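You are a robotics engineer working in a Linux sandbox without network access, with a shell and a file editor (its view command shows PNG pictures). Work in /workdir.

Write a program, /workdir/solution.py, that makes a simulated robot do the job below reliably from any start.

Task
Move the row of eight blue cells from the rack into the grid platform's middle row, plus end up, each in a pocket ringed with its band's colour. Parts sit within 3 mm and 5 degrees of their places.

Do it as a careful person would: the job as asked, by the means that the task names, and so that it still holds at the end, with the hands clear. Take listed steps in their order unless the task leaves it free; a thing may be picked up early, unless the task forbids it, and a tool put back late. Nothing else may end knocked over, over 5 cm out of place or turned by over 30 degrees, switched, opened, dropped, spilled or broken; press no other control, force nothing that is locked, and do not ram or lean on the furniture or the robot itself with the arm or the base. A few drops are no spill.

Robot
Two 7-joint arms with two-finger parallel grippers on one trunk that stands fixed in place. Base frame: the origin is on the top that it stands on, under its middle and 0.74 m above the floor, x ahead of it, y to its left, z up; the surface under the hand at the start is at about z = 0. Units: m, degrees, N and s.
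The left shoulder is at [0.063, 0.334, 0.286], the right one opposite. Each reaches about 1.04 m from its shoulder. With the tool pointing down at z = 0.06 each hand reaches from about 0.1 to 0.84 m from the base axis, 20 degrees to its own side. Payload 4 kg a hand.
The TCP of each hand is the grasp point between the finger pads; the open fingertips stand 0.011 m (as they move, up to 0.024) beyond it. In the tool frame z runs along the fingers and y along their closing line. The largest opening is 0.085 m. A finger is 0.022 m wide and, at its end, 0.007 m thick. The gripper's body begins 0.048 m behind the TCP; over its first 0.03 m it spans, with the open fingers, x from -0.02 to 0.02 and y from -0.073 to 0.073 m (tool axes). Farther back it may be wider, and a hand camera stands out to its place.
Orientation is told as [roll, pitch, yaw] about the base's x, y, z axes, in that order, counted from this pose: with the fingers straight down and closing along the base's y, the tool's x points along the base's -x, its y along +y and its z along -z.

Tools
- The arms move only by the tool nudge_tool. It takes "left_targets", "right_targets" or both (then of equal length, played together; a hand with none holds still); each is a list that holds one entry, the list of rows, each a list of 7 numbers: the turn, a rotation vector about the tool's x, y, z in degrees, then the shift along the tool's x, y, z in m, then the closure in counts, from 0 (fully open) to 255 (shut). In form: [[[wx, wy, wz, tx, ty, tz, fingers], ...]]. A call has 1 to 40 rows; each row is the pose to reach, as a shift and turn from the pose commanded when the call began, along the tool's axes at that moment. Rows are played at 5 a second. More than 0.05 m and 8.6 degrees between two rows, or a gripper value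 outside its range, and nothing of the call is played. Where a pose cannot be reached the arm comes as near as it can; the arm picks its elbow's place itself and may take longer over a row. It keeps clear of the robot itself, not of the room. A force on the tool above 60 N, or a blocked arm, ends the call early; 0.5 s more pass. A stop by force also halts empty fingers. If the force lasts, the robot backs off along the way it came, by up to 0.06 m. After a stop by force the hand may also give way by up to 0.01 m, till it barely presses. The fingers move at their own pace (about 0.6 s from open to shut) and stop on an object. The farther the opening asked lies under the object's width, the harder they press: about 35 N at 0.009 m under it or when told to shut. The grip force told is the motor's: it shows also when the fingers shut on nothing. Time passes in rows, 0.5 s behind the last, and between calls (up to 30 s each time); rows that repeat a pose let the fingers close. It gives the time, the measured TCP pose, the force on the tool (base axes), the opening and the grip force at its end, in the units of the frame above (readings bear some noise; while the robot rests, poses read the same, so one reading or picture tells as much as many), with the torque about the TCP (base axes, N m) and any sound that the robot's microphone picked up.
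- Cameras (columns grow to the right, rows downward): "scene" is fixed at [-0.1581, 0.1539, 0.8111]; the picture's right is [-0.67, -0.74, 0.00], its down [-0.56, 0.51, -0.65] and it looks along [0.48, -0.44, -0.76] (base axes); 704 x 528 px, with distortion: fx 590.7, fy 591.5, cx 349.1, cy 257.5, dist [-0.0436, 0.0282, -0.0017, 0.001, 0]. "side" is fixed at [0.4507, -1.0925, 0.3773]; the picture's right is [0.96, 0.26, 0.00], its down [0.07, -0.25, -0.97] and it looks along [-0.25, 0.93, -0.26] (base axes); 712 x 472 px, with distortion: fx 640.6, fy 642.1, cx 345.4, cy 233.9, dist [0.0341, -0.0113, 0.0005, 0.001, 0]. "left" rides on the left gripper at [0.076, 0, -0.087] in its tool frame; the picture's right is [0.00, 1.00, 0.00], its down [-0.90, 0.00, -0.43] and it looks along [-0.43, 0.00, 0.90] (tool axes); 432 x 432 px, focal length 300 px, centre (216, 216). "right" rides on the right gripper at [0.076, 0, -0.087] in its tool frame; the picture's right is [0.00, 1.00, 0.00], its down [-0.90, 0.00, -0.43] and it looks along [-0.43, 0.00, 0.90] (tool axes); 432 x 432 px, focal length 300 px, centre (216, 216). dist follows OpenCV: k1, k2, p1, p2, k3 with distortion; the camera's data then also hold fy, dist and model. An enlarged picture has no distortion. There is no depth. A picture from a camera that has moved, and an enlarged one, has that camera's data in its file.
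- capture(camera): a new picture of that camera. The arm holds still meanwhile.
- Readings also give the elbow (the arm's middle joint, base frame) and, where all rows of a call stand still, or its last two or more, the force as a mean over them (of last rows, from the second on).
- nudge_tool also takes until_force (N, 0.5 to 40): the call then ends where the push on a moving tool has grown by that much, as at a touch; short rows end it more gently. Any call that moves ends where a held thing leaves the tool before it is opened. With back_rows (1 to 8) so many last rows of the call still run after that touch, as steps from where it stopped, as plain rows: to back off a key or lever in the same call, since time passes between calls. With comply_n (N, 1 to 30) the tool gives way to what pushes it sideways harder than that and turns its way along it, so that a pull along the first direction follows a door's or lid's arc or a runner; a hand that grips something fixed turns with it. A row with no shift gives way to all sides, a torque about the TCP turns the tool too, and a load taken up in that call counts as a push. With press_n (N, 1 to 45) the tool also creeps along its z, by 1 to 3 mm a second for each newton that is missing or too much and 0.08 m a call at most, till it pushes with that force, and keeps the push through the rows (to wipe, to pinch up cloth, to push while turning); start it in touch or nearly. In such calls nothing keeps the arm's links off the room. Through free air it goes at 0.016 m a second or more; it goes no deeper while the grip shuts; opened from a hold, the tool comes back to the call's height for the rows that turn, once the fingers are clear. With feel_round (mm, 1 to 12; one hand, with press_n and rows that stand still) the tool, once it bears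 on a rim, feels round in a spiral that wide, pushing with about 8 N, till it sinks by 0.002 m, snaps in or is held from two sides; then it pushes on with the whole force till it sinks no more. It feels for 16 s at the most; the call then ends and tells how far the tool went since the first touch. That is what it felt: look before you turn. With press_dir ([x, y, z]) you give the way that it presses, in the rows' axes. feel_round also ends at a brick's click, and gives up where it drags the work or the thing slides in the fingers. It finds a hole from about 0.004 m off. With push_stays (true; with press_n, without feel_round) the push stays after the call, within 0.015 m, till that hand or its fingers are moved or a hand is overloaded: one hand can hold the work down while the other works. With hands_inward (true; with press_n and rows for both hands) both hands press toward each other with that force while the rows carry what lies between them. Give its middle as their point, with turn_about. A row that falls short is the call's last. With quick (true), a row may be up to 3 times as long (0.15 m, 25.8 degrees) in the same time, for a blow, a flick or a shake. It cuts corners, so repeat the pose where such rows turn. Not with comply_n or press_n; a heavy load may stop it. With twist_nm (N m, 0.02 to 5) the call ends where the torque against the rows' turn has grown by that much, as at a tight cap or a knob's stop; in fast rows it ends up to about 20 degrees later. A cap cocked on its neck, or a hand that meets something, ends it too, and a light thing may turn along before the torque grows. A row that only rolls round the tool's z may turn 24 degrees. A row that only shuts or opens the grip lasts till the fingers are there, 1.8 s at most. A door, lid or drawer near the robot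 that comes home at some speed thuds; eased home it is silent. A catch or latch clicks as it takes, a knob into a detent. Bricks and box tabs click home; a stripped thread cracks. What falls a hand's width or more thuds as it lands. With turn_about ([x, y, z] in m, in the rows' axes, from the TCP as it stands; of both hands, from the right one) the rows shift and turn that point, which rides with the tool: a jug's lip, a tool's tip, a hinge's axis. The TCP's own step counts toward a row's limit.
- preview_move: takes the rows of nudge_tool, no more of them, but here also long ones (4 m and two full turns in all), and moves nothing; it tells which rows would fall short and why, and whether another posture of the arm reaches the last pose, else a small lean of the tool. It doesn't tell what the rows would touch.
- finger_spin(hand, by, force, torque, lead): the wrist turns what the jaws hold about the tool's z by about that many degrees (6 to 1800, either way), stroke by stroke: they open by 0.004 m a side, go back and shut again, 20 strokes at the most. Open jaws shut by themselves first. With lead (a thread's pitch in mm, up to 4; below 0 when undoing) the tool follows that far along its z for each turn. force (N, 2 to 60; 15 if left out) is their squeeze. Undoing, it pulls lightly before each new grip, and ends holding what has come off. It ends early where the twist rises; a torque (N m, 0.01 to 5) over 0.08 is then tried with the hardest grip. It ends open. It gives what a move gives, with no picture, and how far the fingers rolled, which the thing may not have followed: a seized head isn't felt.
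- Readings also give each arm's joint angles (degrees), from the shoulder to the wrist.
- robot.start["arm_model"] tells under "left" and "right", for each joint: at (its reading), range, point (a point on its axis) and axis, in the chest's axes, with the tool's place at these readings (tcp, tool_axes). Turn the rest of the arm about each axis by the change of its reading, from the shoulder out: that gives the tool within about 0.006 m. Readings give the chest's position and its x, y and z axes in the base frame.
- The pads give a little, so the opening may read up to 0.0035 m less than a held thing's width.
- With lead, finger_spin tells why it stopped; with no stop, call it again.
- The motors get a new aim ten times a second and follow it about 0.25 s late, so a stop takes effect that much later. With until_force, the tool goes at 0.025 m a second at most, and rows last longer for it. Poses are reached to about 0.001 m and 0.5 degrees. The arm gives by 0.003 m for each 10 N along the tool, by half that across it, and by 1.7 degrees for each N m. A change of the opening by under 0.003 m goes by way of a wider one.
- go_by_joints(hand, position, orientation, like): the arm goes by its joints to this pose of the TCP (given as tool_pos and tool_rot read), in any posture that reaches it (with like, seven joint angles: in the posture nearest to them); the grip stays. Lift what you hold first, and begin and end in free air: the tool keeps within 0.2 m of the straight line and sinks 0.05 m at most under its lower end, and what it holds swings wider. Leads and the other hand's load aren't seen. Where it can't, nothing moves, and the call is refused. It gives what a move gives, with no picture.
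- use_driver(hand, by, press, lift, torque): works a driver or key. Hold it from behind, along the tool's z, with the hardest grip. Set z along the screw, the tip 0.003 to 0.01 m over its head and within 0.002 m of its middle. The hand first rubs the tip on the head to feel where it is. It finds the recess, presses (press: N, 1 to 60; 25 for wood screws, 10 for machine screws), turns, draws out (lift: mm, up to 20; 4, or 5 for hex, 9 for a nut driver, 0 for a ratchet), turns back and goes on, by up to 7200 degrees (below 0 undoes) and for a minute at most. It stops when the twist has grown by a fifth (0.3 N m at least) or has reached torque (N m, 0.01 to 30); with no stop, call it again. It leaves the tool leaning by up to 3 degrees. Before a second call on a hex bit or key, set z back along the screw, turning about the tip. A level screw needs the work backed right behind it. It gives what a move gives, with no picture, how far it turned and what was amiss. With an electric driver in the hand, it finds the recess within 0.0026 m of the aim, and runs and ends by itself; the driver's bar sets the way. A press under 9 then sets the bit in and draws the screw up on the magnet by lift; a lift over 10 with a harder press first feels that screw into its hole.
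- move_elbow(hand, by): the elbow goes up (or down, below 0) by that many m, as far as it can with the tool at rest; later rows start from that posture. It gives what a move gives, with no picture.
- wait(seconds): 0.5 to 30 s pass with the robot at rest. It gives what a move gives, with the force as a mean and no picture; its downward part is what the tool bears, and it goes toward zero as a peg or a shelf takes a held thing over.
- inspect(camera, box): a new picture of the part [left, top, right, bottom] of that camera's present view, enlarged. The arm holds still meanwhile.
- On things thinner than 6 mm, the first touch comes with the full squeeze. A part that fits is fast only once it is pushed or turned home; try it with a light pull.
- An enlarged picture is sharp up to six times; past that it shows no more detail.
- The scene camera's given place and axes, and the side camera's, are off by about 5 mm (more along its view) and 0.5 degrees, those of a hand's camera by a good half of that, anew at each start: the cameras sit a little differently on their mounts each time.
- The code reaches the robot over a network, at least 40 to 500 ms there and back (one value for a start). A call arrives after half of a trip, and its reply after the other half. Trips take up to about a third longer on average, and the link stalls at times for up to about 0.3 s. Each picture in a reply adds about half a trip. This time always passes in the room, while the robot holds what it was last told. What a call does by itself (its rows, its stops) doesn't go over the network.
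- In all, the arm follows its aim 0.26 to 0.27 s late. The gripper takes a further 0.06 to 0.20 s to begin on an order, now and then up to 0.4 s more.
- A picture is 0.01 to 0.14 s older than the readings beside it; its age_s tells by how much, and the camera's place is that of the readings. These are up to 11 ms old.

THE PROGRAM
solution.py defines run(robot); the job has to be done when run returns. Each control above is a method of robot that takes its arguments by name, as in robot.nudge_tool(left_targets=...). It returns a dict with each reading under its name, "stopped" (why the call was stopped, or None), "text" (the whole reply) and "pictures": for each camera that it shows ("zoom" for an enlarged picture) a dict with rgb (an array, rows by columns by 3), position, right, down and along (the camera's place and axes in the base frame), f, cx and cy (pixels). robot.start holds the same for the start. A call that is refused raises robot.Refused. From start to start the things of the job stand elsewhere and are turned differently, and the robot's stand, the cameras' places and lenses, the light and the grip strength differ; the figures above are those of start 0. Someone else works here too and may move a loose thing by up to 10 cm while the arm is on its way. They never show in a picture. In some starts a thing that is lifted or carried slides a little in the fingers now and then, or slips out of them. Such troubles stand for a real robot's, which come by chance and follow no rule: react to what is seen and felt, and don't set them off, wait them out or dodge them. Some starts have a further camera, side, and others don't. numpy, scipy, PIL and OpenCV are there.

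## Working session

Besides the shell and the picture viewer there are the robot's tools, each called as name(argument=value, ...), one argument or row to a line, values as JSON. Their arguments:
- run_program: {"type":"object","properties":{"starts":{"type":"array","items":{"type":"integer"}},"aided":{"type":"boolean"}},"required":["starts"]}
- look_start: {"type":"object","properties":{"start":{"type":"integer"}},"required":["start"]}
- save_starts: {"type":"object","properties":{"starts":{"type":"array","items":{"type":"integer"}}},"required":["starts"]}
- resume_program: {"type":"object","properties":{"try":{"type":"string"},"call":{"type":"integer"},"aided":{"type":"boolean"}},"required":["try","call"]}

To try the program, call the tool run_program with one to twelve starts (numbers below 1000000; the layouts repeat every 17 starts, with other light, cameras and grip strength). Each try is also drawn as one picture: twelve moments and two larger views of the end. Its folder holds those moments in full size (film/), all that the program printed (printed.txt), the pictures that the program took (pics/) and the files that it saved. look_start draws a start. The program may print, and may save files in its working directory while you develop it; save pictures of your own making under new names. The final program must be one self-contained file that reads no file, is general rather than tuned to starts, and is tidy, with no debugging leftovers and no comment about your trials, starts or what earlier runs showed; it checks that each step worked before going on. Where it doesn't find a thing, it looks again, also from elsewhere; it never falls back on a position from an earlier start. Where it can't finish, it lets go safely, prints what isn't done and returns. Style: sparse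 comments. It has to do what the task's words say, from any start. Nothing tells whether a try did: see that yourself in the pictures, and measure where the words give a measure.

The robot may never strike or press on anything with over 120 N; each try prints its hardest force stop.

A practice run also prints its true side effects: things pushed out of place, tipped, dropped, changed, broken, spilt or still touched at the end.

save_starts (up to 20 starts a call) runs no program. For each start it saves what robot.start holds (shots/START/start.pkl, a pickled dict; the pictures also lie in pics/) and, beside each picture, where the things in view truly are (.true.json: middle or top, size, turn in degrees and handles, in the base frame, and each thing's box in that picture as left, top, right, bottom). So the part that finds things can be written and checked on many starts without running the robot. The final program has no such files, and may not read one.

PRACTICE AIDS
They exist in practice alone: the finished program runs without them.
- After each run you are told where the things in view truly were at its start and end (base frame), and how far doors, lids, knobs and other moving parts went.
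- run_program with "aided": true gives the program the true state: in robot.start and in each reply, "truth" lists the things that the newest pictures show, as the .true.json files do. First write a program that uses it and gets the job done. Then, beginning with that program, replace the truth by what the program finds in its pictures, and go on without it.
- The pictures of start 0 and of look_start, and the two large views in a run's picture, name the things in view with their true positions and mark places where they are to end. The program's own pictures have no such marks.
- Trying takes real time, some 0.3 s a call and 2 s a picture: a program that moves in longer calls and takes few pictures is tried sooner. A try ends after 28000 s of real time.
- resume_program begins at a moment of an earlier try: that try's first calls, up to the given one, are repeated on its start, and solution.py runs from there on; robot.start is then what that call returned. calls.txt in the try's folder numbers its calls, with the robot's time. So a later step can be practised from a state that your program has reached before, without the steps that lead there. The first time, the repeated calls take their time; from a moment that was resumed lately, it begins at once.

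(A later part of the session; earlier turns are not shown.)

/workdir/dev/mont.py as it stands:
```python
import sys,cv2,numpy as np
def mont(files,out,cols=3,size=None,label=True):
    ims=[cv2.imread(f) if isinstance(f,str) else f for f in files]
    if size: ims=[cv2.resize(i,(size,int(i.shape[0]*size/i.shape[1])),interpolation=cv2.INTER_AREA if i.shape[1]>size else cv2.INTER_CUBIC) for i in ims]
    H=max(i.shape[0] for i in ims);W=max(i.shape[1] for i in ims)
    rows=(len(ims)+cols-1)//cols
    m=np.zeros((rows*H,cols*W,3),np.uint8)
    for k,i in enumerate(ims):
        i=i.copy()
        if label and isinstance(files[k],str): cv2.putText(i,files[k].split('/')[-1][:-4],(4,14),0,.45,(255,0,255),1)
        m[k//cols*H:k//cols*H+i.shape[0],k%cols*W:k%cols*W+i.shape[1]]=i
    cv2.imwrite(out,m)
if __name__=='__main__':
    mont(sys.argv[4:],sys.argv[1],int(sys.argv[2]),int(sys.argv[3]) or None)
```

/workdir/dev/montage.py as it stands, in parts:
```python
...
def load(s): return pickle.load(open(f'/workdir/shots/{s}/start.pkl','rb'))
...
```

View /workdir/view/a.png

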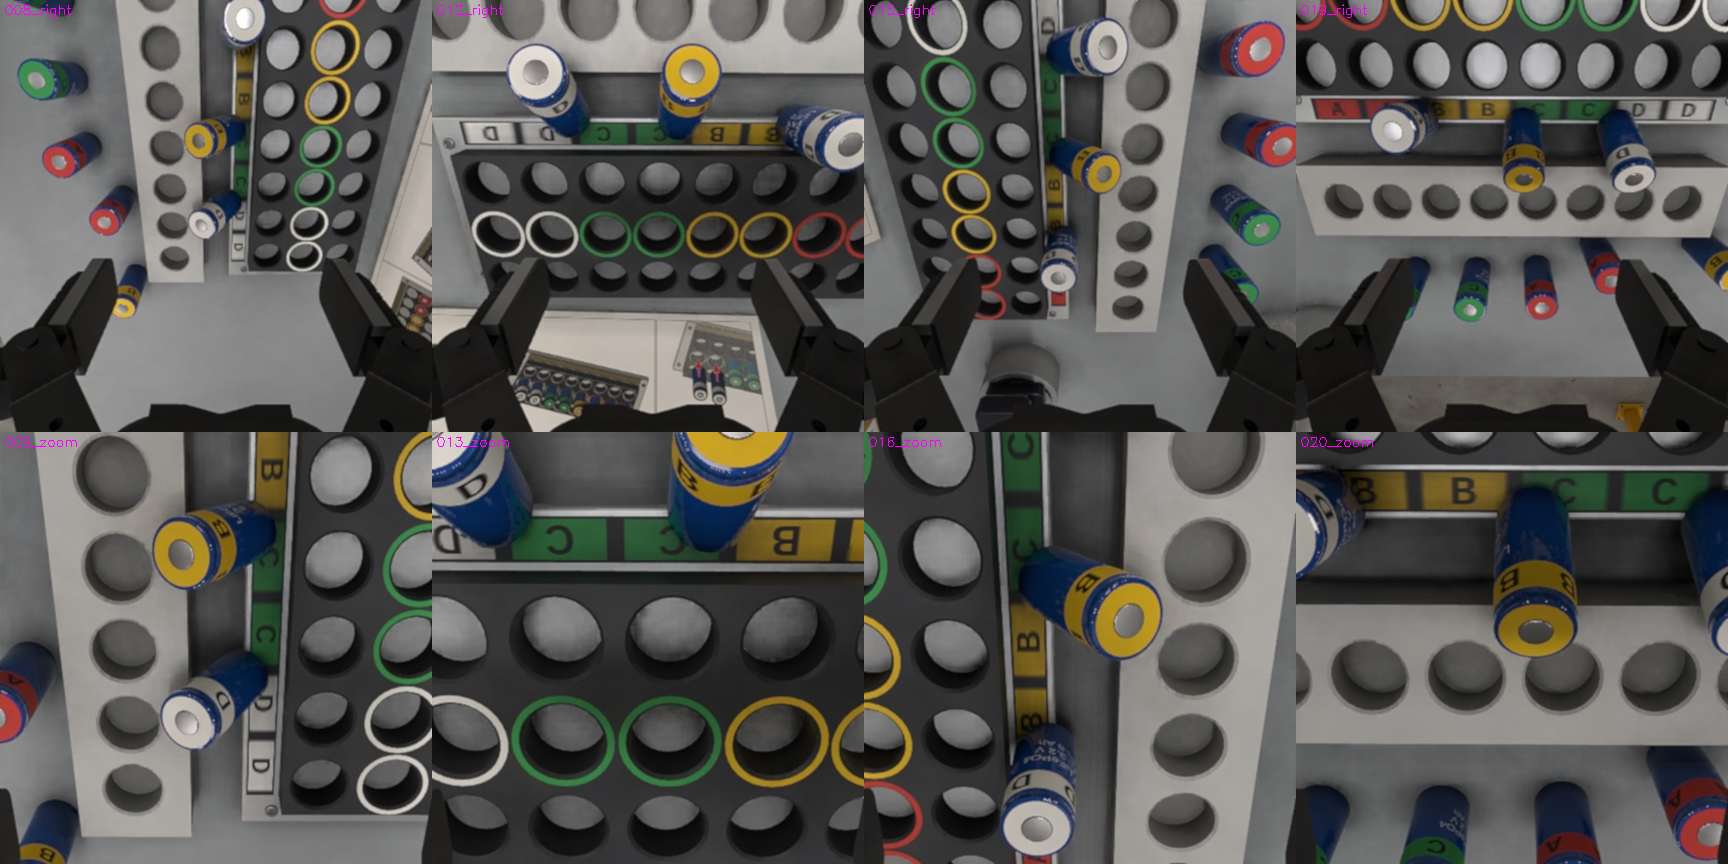

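View /workdir/view/b.png

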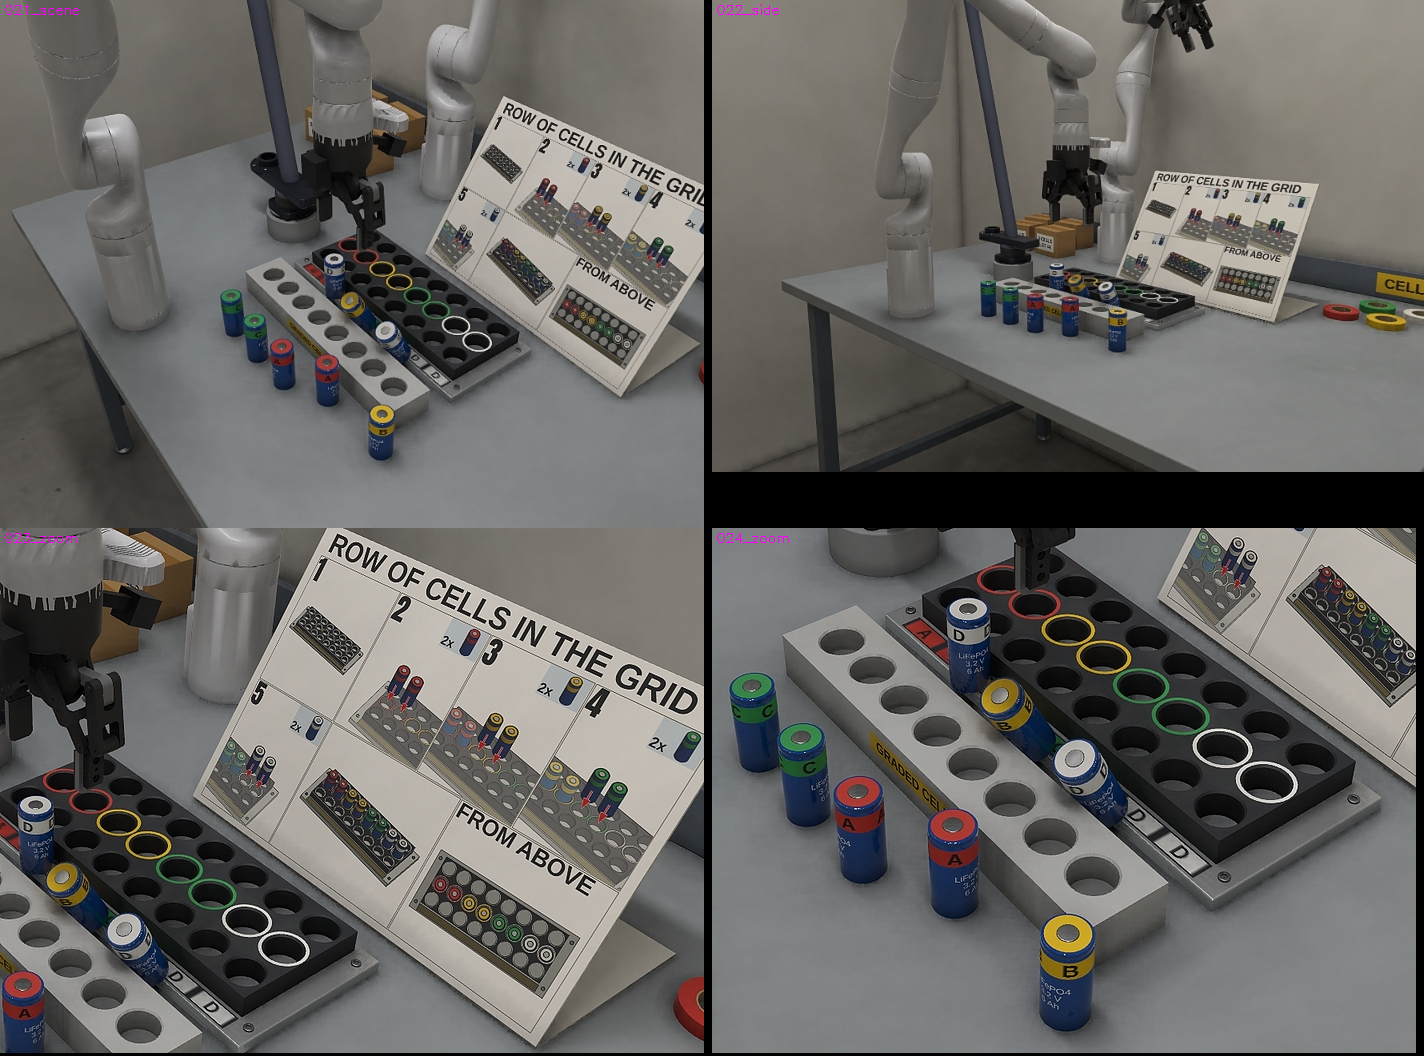

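```bash
cd /workdir; cat > dev/geo.py <<'E'
import numpy as np,cv2,pickle,json
from scipy.spatial.transform import Rotation as Rot
from scipy.optimize import least_squares
class Cam:
    def __init__(s,p):
        s.rgb=p['rgb']; s.p=np.array(p['position'],float); s.R=np.array([p['right'],p['down'],p['along']],float)
        u,_,v=np.linalg.svd(s.R); s.R=u@v
        s.f=p['f']; s.fy=p.get('fy',p['f']); s.cx=p['cx']; s.cy=p['cy']; s.d=np.array(p.get('dist',[0]*5),float)
    def proj(s,P):
        q=(np.asarray(P,float)-s.p)@s.R.T; x=q[...,0]/q[...,2]; y=q[...,1]/q[...,2]
        k1,k2,p1,p2,k3=s.d; r=x*x+y*y; a=1+k1*r+k2*r*r+k3*r**3
        return np.stack([s.f*(x*a+2*p1*x*y+p2*(r+2*x*x))+s.cx, s.fy*(y*a+p1*(r+2*y*y)+2*p2*x*y)+s.cy],-1)
    def ray(s,uv):
        K=np.array([[s.f,0,s.cx],[0,s.fy,s.cy],[0,0,1]])
        xy=cv2.undistortPoints(np.array(uv,float).reshape(-1,1,2),K,s.d).reshape(-1,2)
        d=np.c_[xy,np.ones(len(xy))]@s.R
        return d/np.linalg.norm(d,axis=1)[:,None]
    def onz(s,uv,z):
        d=s.ray(uv); return s.p+d*((z-s.p[2])/d[:,2])[:,None]
def rect(cam,z,x0,x1,y0,y1,res=0.0005):
    xs=np.arange(x0,x1,res); ys=np.arange(y1,y0,-res)
    X,Y=np.meshgrid(xs,ys); uv=cam.proj(np.stack([X,Y,np.full_like(X,z)],-1)).astype(np.float32)-0.5
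    return cv2.remap(cam.rgb,uv[...,0],uv[...,1],cv2.INTER_CUBIC)
def pics(run):
    s,L=pickle.load(open(f'/workdir/runs/{run}/log.pkl','rb'))
    return s,[(n,k,r,Cam(list(r['pictures'].values())[0])) for n,k,r in L if r.get('pictures')]
E
cat > dev/m1.py <<'E'
from geo import *
from scipy.ndimage import map_coordinates
s,P=pics('003_start2')
hand=[c for n,k,r,c in P if k.get('camera')=='right']
tools=[r for n,k,r,c in P if k.get('camera')=='right']
print(len(hand))
ims=[]
for c in hand[::2]:
    im=rect(c,0.036,0.08,0.52,-0.1,0.1,0.0005)
    for i in range(8):
        cv2.circle(im,(int((0.3+(i-3.5)*0.044-0.08)/0.0005),200),42,(255,0,255),1)
    ims.append(im)
cv2.imwrite('/workdir/view/a.png',np.vstack([np.hstack(ims[:2]),np.hstack(ims[2:])])[...,::-1])
E
cd dev; python3 m1.py
```

```text
8
```

View /workdir/view/a.png

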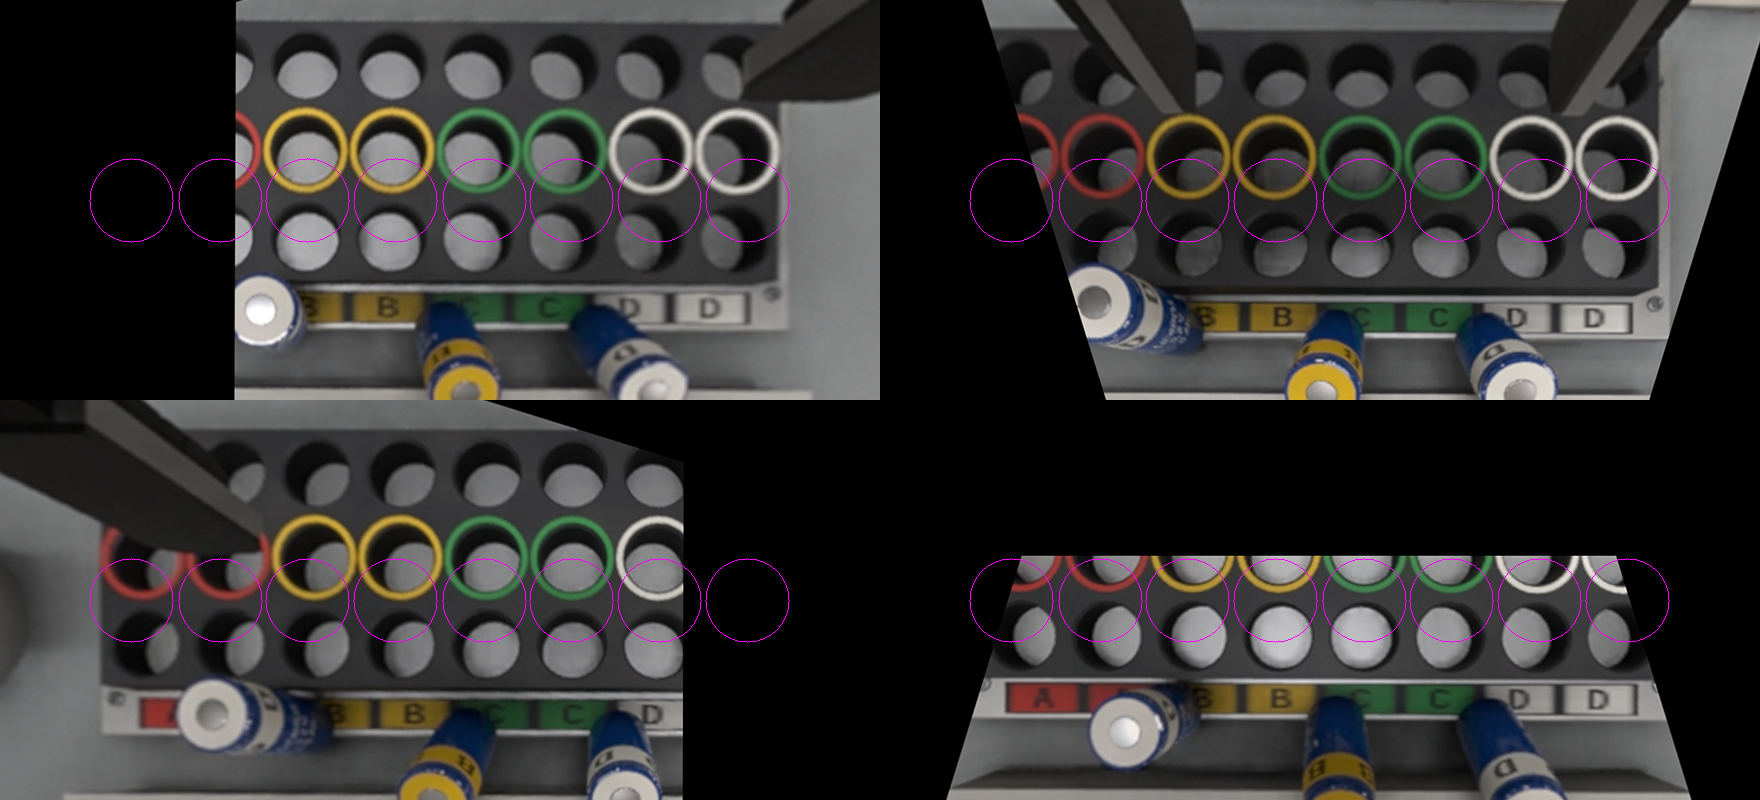

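```bash
cd /workdir; cat > dev/probe_base.py <<'E'
import numpy as np, pickle, time
from scipy.spatial.transform import Rotation as Rot
R0=np.diag([-1.,1,-1])
def rot(rpy): return Rot.from_euler('xyz',rpy,degrees=True).as_matrix()@R0
def ypr(yaw,ty=0,tx=0): return rot([0,0,yaw])@Rot.from_euler('yx',[ty,tx],degrees=True).as_matrix()
class P:
    def __init__(s,robot):
        s.robot=robot; s.log=[]; s.r=robot.start; s.g={'left':0,'right':0}
    def call(s,name,**k):
        t=time.time()
        try: r=getattr(s.robot,name)(**k)
        except s.robot.Refused as e:
            print(name,'REFUSED',e); return None
        if 'left_tool_pos' in r: s.r=r
        s.log.append((name,k,dict(r,state={a:b for a,b in s.r.items() if a not in('pictures','truth','text')})))
        extra={a:b for a,b in r.items() if not a.startswith(('left_','right_','chest')) and a not in('text','pictures','truth','time','taken') and b is not None}
        h=k.get('hand') or ('left' if 'left_targets' in k else 'right')
        print(len(s.log),name,{a:b for a,b in k.items() if 'targets' not in a},'real %.1f'%(time.time()-t),extra)
        if 'left_tool_pos' in r: print('    ',r['time'],*[r[h+'_'+a] for a in('tool_pos','tool_rot','joint angles','elbow','gripper_width','gripper_force','ft_force')])
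        return r
    def pose(s,h): return np.array(s.r[h+'_tool_pos']),rot(s.r[h+'_tool_rot'])
    def move(s,h,p,R=None,g=None,step=0.04,hold=1,name='nudge_tool',**k):
        p0,Q=s.pose(h)
        if R is None: R=Q
        if g is not None: s.g[h]=g
        t=Q.T@(np.array(p)-p0); w=Rot.from_matrix(Q.T@R).as_rotvec(degrees=True)
        n=int(max(1,np.ceil(np.linalg.norm(t)/step),np.ceil(np.linalg.norm(w)/8)))
        rows=[[*map(float,w*min(i,n)/n),*map(float,t*min(i,n)/n),s.g[h]] for i in range(1,n+1+hold)]
        return s.call(name,**{h+'_targets':[rows]},**k)
    def grip(s,h,g): 
        s.g[h]=g
        return s.call('nudge_tool',**{h+'_targets':[[[0,0,0,0,0,0,g]]]})
    def save(s): pickle.dump((s.robot.start,s.log),open('log.pkl','wb'))
E
cat dev/probe_base.py - > solution.py <<'E'
def run(robot):
    a=P(robot); h='right'
    a.move('left',[0.48,0.0,0.42]); a.call('move_elbow',hand='left',by=0.2); a.move('left',[0.52,0.25,0.42])
    a.call('move_elbow',hand=h,by=0.2)
    a.move(h,[0.40,-0.25,0.25],ypr(-45))
    for p,R in [([0.30,-0.08,0.25],ypr(-90)),([0.30,-0.03,0.17],ypr(-90)),([0.25,0.0,0.2],ypr(-135,0)),([0.30,0.0,0.2],ypr(-180)),([0.33,0.02,0.15],ypr(-180,25)),([0.30,0.0,0.15],ypr(-180,-25)),([0.30,0.03,0.18],ypr(-225,0,15)),([0.3,0.03,0.2],ypr(-265))]:
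        a.move(h,p,R); a.call('capture',camera=h); a.call('inspect',camera=h,box=[108,60,324,276])
    a.move(h,[0.40,-0.25,0.2],ypr(-180))
    a.call('capture',camera='scene'); a.call('capture',camera='side')
    a.move(h,[0.40,-0.25,0.2],ypr(-90))
    a.call('capture',camera='scene'); a.call('capture',camera='side')
    for g in (50,100,130,160,200,255,100):
        a.grip(h,g); a.call('capture',camera=h)
    c=np.array([0.328,-0.226,0.0])
    a.move(h,c+[0,0,0.12],ypr(-90)); a.call('capture',camera=h)
    a.move(h,c+[0,0,0.12],ypr(-90))
    a.move(h,c+[0,0,0.055],ypr(-90),step=0.02); a.call('capture',camera=h)
    a.grip(h,255); a.call('capture',camera=h)
    a.call('capture',camera='side')
    a.move(h,c+[0,0,0.17],ypr(-90)); a.call('capture',camera=h);a.call('inspect',camera=h,box=[116,200,316,400])
    t=np.array([0.3-3.5*0.044,0.021,0])
    a.move(h,t+[0.0,0,0.17],ypr(-180)); 
    a.move(h,t+[0.0,0,0.10],ypr(-180)); a.move(h,t+[0.0,0,0.10],ypr(-180)); a.call('capture',camera=h);a.call('inspect',camera=h,box=[116,160,316,360])
    a.move(h,t+[0.0,0,0.06],ypr(-180),step=0.005,until_force=6); a.call('capture',camera=h)
    a.grip(h,110); a.call('capture',camera=h)
    a.move(h,t+[0.0,0,0.17],ypr(-180)); a.call('capture',camera=h)
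    a.call('capture',camera='scene')
    a.save()
E
```

```text
(no output)
```

run_program(
  starts=[2],
  aided=true,
)

```text
start 2: the program ran to its end; ended at 66 s after 72 calls; force stops 0; side effects: none; picture: runs/004_start2/film.png
truly, at the start (base frame, m): green-banded cell middle [0.189, -0.229, 0.035], turned -125.0 degrees; red-banded cell middle [0.328, -0.226, 0.035], turned -14.0 degrees; white-banded cell middle [0.391, -0.081, 0.044], turned 80.0 degrees; yellow-banded cell middle [0.308, -0.08, 0.044], turned -95.0 degrees; white-banded cell middle [0.218, -0.06, 0.047], turned 73.0 degrees; red-banded cell middle [0.39, -0.194, 0.035], turned 104.0 degrees; green-banded cell middle [0.259, -0.229, 0.035], turned 123.0 degrees; yellow-banded cell middle [0.503, -0.191, 0.035], turned 13.0 degrees; leaflet middle [0.426, 0.23, 0.133], turned -2.0 degrees; cell rack middle [0.3, -0.131, 0.02], turned 0.0 degrees
truly, at the end (base frame, m): green-banded cell middle [0.189, -0.229, 0.035], turned -125.0 degrees; red-banded cell middle [0.146, 0.024, 0.047], turned -101.0 degrees; white-banded cell middle [0.391, -0.081, 0.044], turned 80.0 degrees; yellow-banded cell middle [0.308, -0.08, 0.044], turned -95.0 degrees; white-banded cell middle [0.218, -0.06, 0.047], turned 73.0 degrees; red-banded cell middle [0.39, -0.194, 0.035], turned 104.0 degrees; green-banded cell middle [0.259, -0.229, 0.035], turned 123.0 degrees; yellow-banded cell middle [0.503, -0.191, 0.035], turned 13.0 degrees; cell rack middle [0.3, -0.131, 0.02], turned 0.0 degrees; leaflet middle [0.426, 0.23, 0.133], turned -2.0 degrees; cell carton middle [-0.125, 0.27, 0.039], turned -7.0 degrees
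268, -0.2281, 0.1696] [0.0, 0.0, -89.6] [64.3, 10.8, 50.8, 127.7, -11.7, 46.1, 84.5] [0.1042, -0.2605, 0.6957] 0.0319 36.7 [0.8, 0.5, -0.8]
59 capture {'camera': 'right'} real 1.4 {}
60 inspect {'camera': 'right', 'box': [116, 200, 316, 400]} real 1.4 {'2.16 times; it has an f, cx and cy of its own': ''}
61 nudge_tool {} real 5.3 {"right joints allow a turn about the tool's z of": [60.0, -330.0]}
     57.7 [0.1479, 0.0239, 0.1715] [-0.1, -0.2, 179.8] [125.6, 30.8, 71.6, 115.0, -34.7, 59.5, -37.6] [-0.0604, -0.145, 0.6457] 0.0319 37.1 [0.9, -0.4, -1.2]
62 nudge_tool {} real 2.7 {"right joints allow a turn about the tool's z of": [30.0, -320.0]}
     59.0 [0.146, 0.0198, 0.0994] [0.1, 0.1, 179.9] [119.2, 37.5, 62.8, 121.1, -45.1, 49.6, -29.1] [-0.0603, -0.0983, 0.6164] 0.0319 36.8 [-0.2, -0.9, -1.7]
63 nudge_tool {} real 1.6 {"right joints allow a turn about the tool's z of": [30.0, -320.0]}
     60.1 [0.1458, 0.0216, 0.0999] [0.1, 0.1, 179.9] [119.2, 37.7, 62.8, 120.8, -45.1, 49.8, -29.3] [-0.0605, -0.0955, 0.6157] 0.0319 36.9 [0.2, -0.5, -0.3]
64 capture {'camera': 'right'} real 1.4 {}
65 inspect {'camera': 'right', 'box': [116, 160, 316, 360]} real 1.5 {'2.16 times; it has an f, cx and cy of its own': ''}
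66 nudge_tool {'until_force': 6} real 2.5 {'stopped': "stopped in row 5 (right hand): the force on the tool changed by as much as was asked; the commanded pose now lies on the row's line, as far along as the tool got", "right joints allow a turn about the tool's z of": [30.0, -320.0], 'stopped in row 5 (right hand)': "the force on the tool changed by as much as was asked; the commanded pose now lies on the row's line, as far along as the tool got"}
     62.4 [0.1458, 0.023, 0.0873] [-0.3, 0.1, 180.0] [117.6, 38.5, 60.4, 121.6, -47.3, 47.6, -27.6] [-0.0561, -0.0866, 0.6118] 0.0319 37.1 [0.3, 1.3, 0.9]
67 capture {'camera': 'right'} real 1.6 {}
68 nudge_tool {} real 1.6 {"right joints allow a turn about the tool's z of": [30.0, -320.0]}
     63.8 [0.1462, 0.0216, 0.0863] [0.1, -0.2, 180.0] [117.1, 38.8, 60.3, 121.4, -47.2, 48.1, -27.5] [-0.0558, -0.0884, 0.611] 0.0492 0.0 [0.2, 0.4, 0.1]
69 capture {'camera': 'right'} real 1.7 {}
70 nudge_tool {} real 1.6 {"right joints allow a turn about the tool's z of": [70.0, -330.0]}
     65.8 [0.1445, 0.0216, 0.1698] [0.1, 0.2, 180.0] [126.5, 30.5, 71.4, 115.6, -34.0, 58.7, -38.5] [-0.0609, -0.1489, 0.647] 0.049 0.0 [0.0, 0.1, 0.5]
71 capture {'camera': 'right'} real 1.3 {}
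72 capture {'camera': 'scene'} real 2.1 {}
```

```bash
cd /workdir; grep -v "capture\|inspect" runs/004_start2/printed.txt | sed "s/joints allow a turn about the tool's z of//" | head -62 | cut -c1-230; ls runs/004_start2/pics/*.png | xargs -n1 basename | tr '\n' ' '
```

```text
1 nudge_tool {} real 1.4 {"left ": [50.0, -320.0]}
     1.3 [0.4814, 0.0006, 0.4194] [0.1, 0.1, 0.0] [24.3, 38.5, -42.6, 37.2, 26.7, 110.4, 129.8] [0.3017, 0.228, 0.6197] 0.0851 0.0 [-0.2, -0.2, 1.0]
2 move_elbow {'hand': 'left', 'by': 0.2} real 1.9 {'left hand out of reach, approached as far as the arm can': 'row 1'}
     3.4 [0.4812, 0.0002, 0.4189] [0.2, 0.1, 0.0] [33.9, 34.7, -11.3, 38.1, 6.8, 107.8, 138.8] [0.2616, 0.2042, 0.63] 0.0851 0.1 [-0.3, -0.9, 0.4]
3 nudge_tool {} real 2.2 {"left ": [10.0, -360.0]}
     5.7 [0.5179, 0.25, 0.4203] [0.1, 0.1, 0.0] [4.9, 22.1, -8.5, 58.4, 3.3, 99.9, 167.8] [0.2169, 0.322, 0.676] 0.0851 0.1 [0.6, 0.0, 0.7]
4 move_elbow {'hand': 'right', 'by': 0.2} real 2.5 {'right hand out of reach, approached as far as the arm can': 'row 1'}
     7.6 [0.5169, -0.5105, 0.2917] [0.0, 0.0, 0.0] [-8.6, 26.3, 21.2, 76.4, -9.4, 79.0, -150.4] [0.2481, -0.3623, 0.6626] 0.0848 0.1 [0.3, -1.0, -0.7]
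5 nudge_tool {} real 2.8 {"right ": [10.0, -360.0]}
     10.8 [0.4009, -0.2508, 0.2501] [0.0, -0.1, -44.8] [69.3, 53.5, 113.0, 108.9, -48.1, 96.0, -175.3] [0.1941, -0.0147, 0.5301] 0.0848 0.1 [-0.2, -0.6, -0.8]
6 nudge_tool {} real 1.4 {'right hand out of reach, approached as far as the arm can': 'row 2 (row 2: joint 6, 7 at its end (1 is at the shoulder); short by 0.02 m and 5.0 degrees)', "right ": [0.0, -360.0]}
     12.1 [0.3764, -0.2114, 0.2493] [-0.1, -0.1, -55.5] [66.8, 71.0, 130.5, 110.6, -54.0, 117.4, -175.5] [0.2323, 0.031, 0.4173] 0.0848 0.1 [0.1, 0.3, 0.2]
9 nudge_tool {} real 1.1 {'right hand out of reach, approached as far as the arm can': 'row 1 (row 1: joint 6, 7 at its end (1 is at the shoulder); short by 0.034 m and 6.0 degrees)', "right ": [0.0, -360.0]}
     13.5 [0.3757, -0.2109, 0.2483] [-0.1, 0.1, -55.5] [66.9, 71.0, 130.5, 110.8, -53.9, 117.3, -175.5] [0.2311, 0.028, 0.419] 0.0848 0.1 [0.6, 0.4, 0.3]
12 nudge_tool {} real 1.1 {'right hand out of reach, approached as far as the arm can': 'row 1 (row 1: joint 6, 7 at its end (1 is at the shoulder); short by 0.025 m and 8.0 degrees)', "right ": [0.0, -360.0]}
     15.0 [0.3741, -0.2109, 0.2483] [-0.1, 0.0, -55.5] [67.0, 71.0, 130.6, 111.0, -53.7, 117.3, -175.4] [0.229, 0.0314, 0.4195] 0.0848 0.1 [0.8, 0.1, 0.1]
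15 nudge_tool {} real 1.3 {'right hand out of reach, approached as far as the arm can': 'row 1 (row 1: joint 6, 7 at its end (1 is at the shoulder); short by 0.015 m and 7.0 degrees)', "right ": [0.0, -360.0]}
     16.5 [0.3736, -0.2118, 0.2477] [0.4, 0.2, -56.0] [66.9, 70.8, 130.7, 111.5, -53.8, 117.2, -175.4] [0.229, 0.0314, 0.4195] 0.0848 0.0 [-0.4, -1.0, -0.7]
18 nudge_tool {} real 1.1 {'right hand out of reach, approached as far as the arm can': 'row 1 (row 1: joint 6, 7 at its end (1 is at the shoulder); short by 0.015 m and 7.0 degrees)', "right ": [0.0, -360.0]}
     18.1 [0.3727, -0.2112, 0.2466] [0.4, 0.2, -56.5] [67.0, 71.1, 130.9, 111.7, -53.9, 117.3, -175.8] [0.2293, 0.032, 0.4192] 0.0848 0.0 [-0.5, -0.6, 0.8]
21 nudge_tool {} real 1.1 {'right hand out of reach, approached as far as the arm can': 'row 1 (row 1: joint 6, 7 at its end (1 is at the shoulder); short by 0.015 m and 8.0 degrees)', "right ": [0.0, -360.0]}
     19.6 [0.3717, -0.2125, 0.2454] [0.4, 0.2, -56.5] [67.0, 71.0, 130.8, 112.1, -53.8, 117.0, -175.5] [0.231, 0.0305, 0.4189] 0.0848 0.1 [0.5, 0.2, 0.3]
24 nudge_tool {} real 1.1 {'right hand out of reach, approached as far as the arm can': 'row 1 (row 1: joint 6, 7 at its end (1 is at the shoulder); short by 0.012 m and 7.0 degrees)', "right ": [0.0, -360.0]}
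     21.0 [0.3708, -0.2129, 0.2455] [0.4, 0.2, -57.0] [67.0, 71.1, 131.0, 112.2, -53.6, 117.1, -175.7] [0.2304, 0.035, 0.4188] 0.0848 0.2 [0.2, -0.1, 0.5]
27 nudge_tool {} real 4.3 {"right ": [100.0, -360.0]}
     26.6 [0.3011, 0.0307, 0.199] [-0.1, -0.1, 94.9] [104.2, 54.4, 94.7, 100.2, -54.3, 87.7, -88.3] [-0.0128, 0.0093, 0.5209] 0.0848 0.1 [-1.0, -0.4, 0.8]
30 nudge_tool {} real 2.9 {"right ": [240.0, -180.0]}
     30.3 [0.3988, -0.2485, 0.1998] [-0.1, 0.1, -179.8] [67.9, 25.1, 74.5, 115.0, -28.0, 61.0, 19.8] [0.1388, -0.1629, 0.6635] 0.0848 0.0 [0.4, -0.6, -0.2]
33 nudge_tool {} real 2.9 {"right ": [330.0, -90.0]}
     34.2 [0.4009, -0.2506, 0.2008] [0.2, 0.0, -90.1] [52.9, 16.5, 50.2, 114.3, -15.3, 55.7, 94.7] [0.1403, -0.2383, 0.688] 0.0848 0.0 [-0.4, 0.3, -0.3]
36 nudge_tool {} real 1.3 {"right ": [330.0, -90.0]}
     36.1 [0.4008, -0.2505, 0.2006] [0.2, 0.0, -90.1] [52.9, 16.5, 50.2, 114.3, -15.3, 55.7, 94.7] [0.142, -0.2379, 0.687] 0.068 0.0 [-0.3, 0.4, 0.7]
38 nudge_tool {} real 1.3 {"right ": [330.0, -90.0]}
     37.5 [0.4008, -0.2505, 0.2006] [0.2, 0.0, -90.1] [52.9, 16.5, 50.2, 114.3, -15.3, 55.7, 94.7] [0.142, -0.2379, 0.687] 0.0522 0.1 [-0.6, -0.1, 0.1]
40 nudge_tool {} real 1.2 {"right ": [330.0, -90.0]}
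     39.0 [0.4008, -0.2505, 0.2006] [0.2, 0.0, -90.1] [52.9, 16.5, 50.2, 114.4, -15.3, 55.7, 94.7] [0.142, -0.2379, 0.687] 0.0422 0.0 [0.0, 0.9, -0.4]
42 nudge_tool {} real 1.2 {"right ": [330.0, -90.0]}
     40.4 [0.4008, -0.2505, 0.2005] [0.2, 0.0, -90.1] [52.9, 16.5, 50.2, 114.4, -15.3, 55.7, 94.7] [0.142, -0.2379, 0.687] 0.0318 0.0 [-0.1, 0.3, 0.7]
44 nudge_tool {} real 1.1 {"right ": [330.0, -90.0]}
     41.8 [0.4008, -0.2506, 0.2005] [0.2, 0.0, -90.2] [52.9, 16.5, 50.2, 114.4, -15.3, 55.7, 94.7] [0.142, -0.2379, 0.687] 0.018 0.1 [1.1, 0.2, -0.5]
46 nudge_tool {} real 1.3 {"right ": [330.0, -90.0]}
     43.2 [0.4008, -0.2506, 0.2004] [0.2, 0.0, -90.2] [52.9, 16.5, 50.2, 114.4, -15.3, 55.7, 94.7] [0.142, -0.2379, 0.687] 0.0 27.8 [0.5, -0.3, -0.5]
48 nudge_tool {} real 1.2 {"right ": [330.0, -90.0]}
     44.9 [0.4008, -0.2506, 0.2004] [0.2, 0.0, -90.2] [52.9, 16.5, 50.2, 114.4, -15.4, 55.7, 94.7] [0.142, -0.2379, 0.687] 0.0519 0.0 [-0.1, -0.4, -0.2]
50 nudge_tool {} real 1.7 {"right ": [340.0, -200.0]}
     46.7 [0.3296, -0.2271, 0.1198] [0.0, -0.1, -89.7] [57.2, 19.1, 45.7, 131.7, -22.8, 37.0, 95.8] [0.1444, -0.2114, 0.682] 0.0519 0.0 [-0.2, -0.1, -0.7]
52 nudge_tool {} real 1.1 {"right ": [340.0, -200.0]}
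     48.1 [0.3279, -0.2256, 0.1199] [0.0, 0.0, -90.2] [57.7, 18.9, 45.9, 131.9, -22.8, 37.0, 94.9] [0.1425, -0.2164, 0.6821] 0.0519 0.0 [-0.3, 0.7, 0.2]
53 nudge_tool {} real 1.7 {"right ": [330.0, -180.0]}
     49.8 [0.3261, -0.2262, 0.0546] [-0.1, 0.0, -90.2] [44.6, 28.5, 31.1, 136.1, -37.9, 23.6, 108.6] [0.2083, -0.1907, 0.6511] 0.0519 0.0 [-0.4, 0.2, -0.6]
55 nudge_tool {} real 2.1 {"right ": [330.0, -180.0]}
     51.7 [0.3264, -0.226, 0.055] [0.0, 0.0, -90.2] [44.6, 28.5, 31.1, 136.1, -37.9, 23.6, 108.6] [0.2069, -0.1889, 0.652] 0.0319 36.4 [0.1, 0.3, -0.1]
58 nudge_tool {} real 2.6 {"right ": [340.0, -100.0]}
     53.8 [0.3268, -0.2281, 0.1696] [0.0, 0.0, -89.6] [64.3, 10.8, 50.8, 127.7, -11.7, 46.1, 84.5] [0.1042, -0.2605, 0.6957] 0.0319 36.7 [0.8, 0.5, -0.8]
61 nudge_tool {} real 5.3 {"right ": [60.0, -330.0]}
     57.7 [0.1479, 0.0239, 0.1715] [-0.1, -0.2, 179.8] [125.6, 30.8, 71.6, 115.0, -34.7, 59.5, -37.6] [-0.0604, -0.145, 0.6457] 0.0319 37.1 [0.9, -0.4, -1.2]
62 nudge_tool {} real 2.7 {"right ": [30.0, -320.0]}
     59.0 [0.146, 0.0198, 0.0994] [0.1, 0.1, 179.9] [119.2, 37.5, 62.8, 121.1, -45.1, 49.6, -29.1] [-0.0603, -0.0983, 0.6164] 0.0319 36.8 [-0.2, -0.9, -1.7]
63 nudge_tool {} real 1.6 {"right ": [30.0, -320.0]}
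     60.1 [0.1458, 0.0216, 0.0999] [0.1, 0.1, 179.9] [119.2, 37.7, 62.8, 120.8, -45.1, 49.8, -29.3] [-0.0605, -0.0955, 0.6157] 0.0319 36.9 [0.2, -0.5, -0.3]
66 nudge_tool {'until_force': 6} real 2.5 {'stopped': "stopped in row 5 (right hand): the force on the tool changed by as much as was asked; the commanded pose now lies on the row's line, as far along as the tool got", "right ": [
     62.4 [0.1458, 0.023, 0.0873] [-0.3, 0.1, 180.0] [117.6, 38.5, 60.4, 121.6, -47.3, 47.6, -27.6] [-0.0561, -0.0866, 0.6118] 0.0319 37.1 [0.3, 1.3, 0.9]
000_left.png 000_right.png 000_scene.png 000_side.png 009_right.png 010_zoom.png 012_right.png 013_zoom.png 015_right.png 016_zoom.png 018_right.png 019_zoom.png 022_right.png 023_zoom.png 025_right.png 026_zoom.png 028_right.png 029_zoom.png 032_right.png 033_zoom.png 035_scene.png 036_side.png 038_scene.png 039_side.png 041_right.png 043_right.png 045_right.png 048_right.png 050_right.png 052_right.png 054_right.png 057_right.png 060_right.png 062_right.png 064_side.png 066_right.png 067_zoom.png 072_right.png 073_zoom.png 075_right.png 078_right.png 080_right.png 081_scene.png 
```

View /workdir/runs/004_start2/film.png

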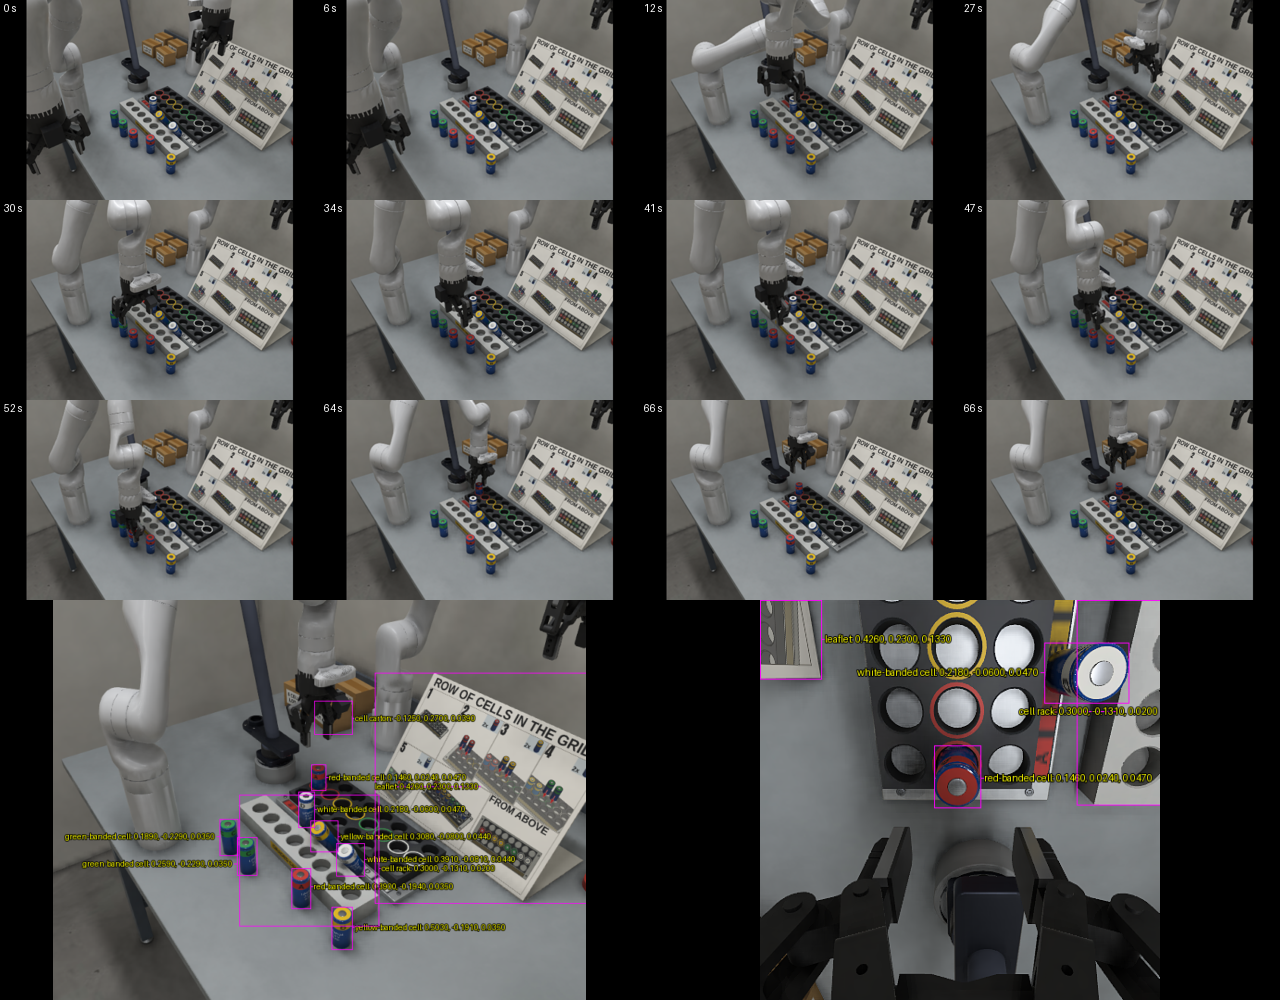

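```bash
cd /workdir; P=runs/004_start2/pics; python3 dev/mont.py view/a.png 4 0 $P/057_right.png $P/060_right.png $P/062_right.png $P/066_right.png $P/067_zoom.png $P/072_right.png $P/073_zoom.png $P/075_right.png $P/029_zoom.png $P/028_right.png $P/052_right.png $P/080_right.png;  python3 dev/mont.py view/b.png 2 0 $P/035_scene.png $P/036_side.png $P/038_scene.png $P/039_side.png
```

```text
(no output)
```

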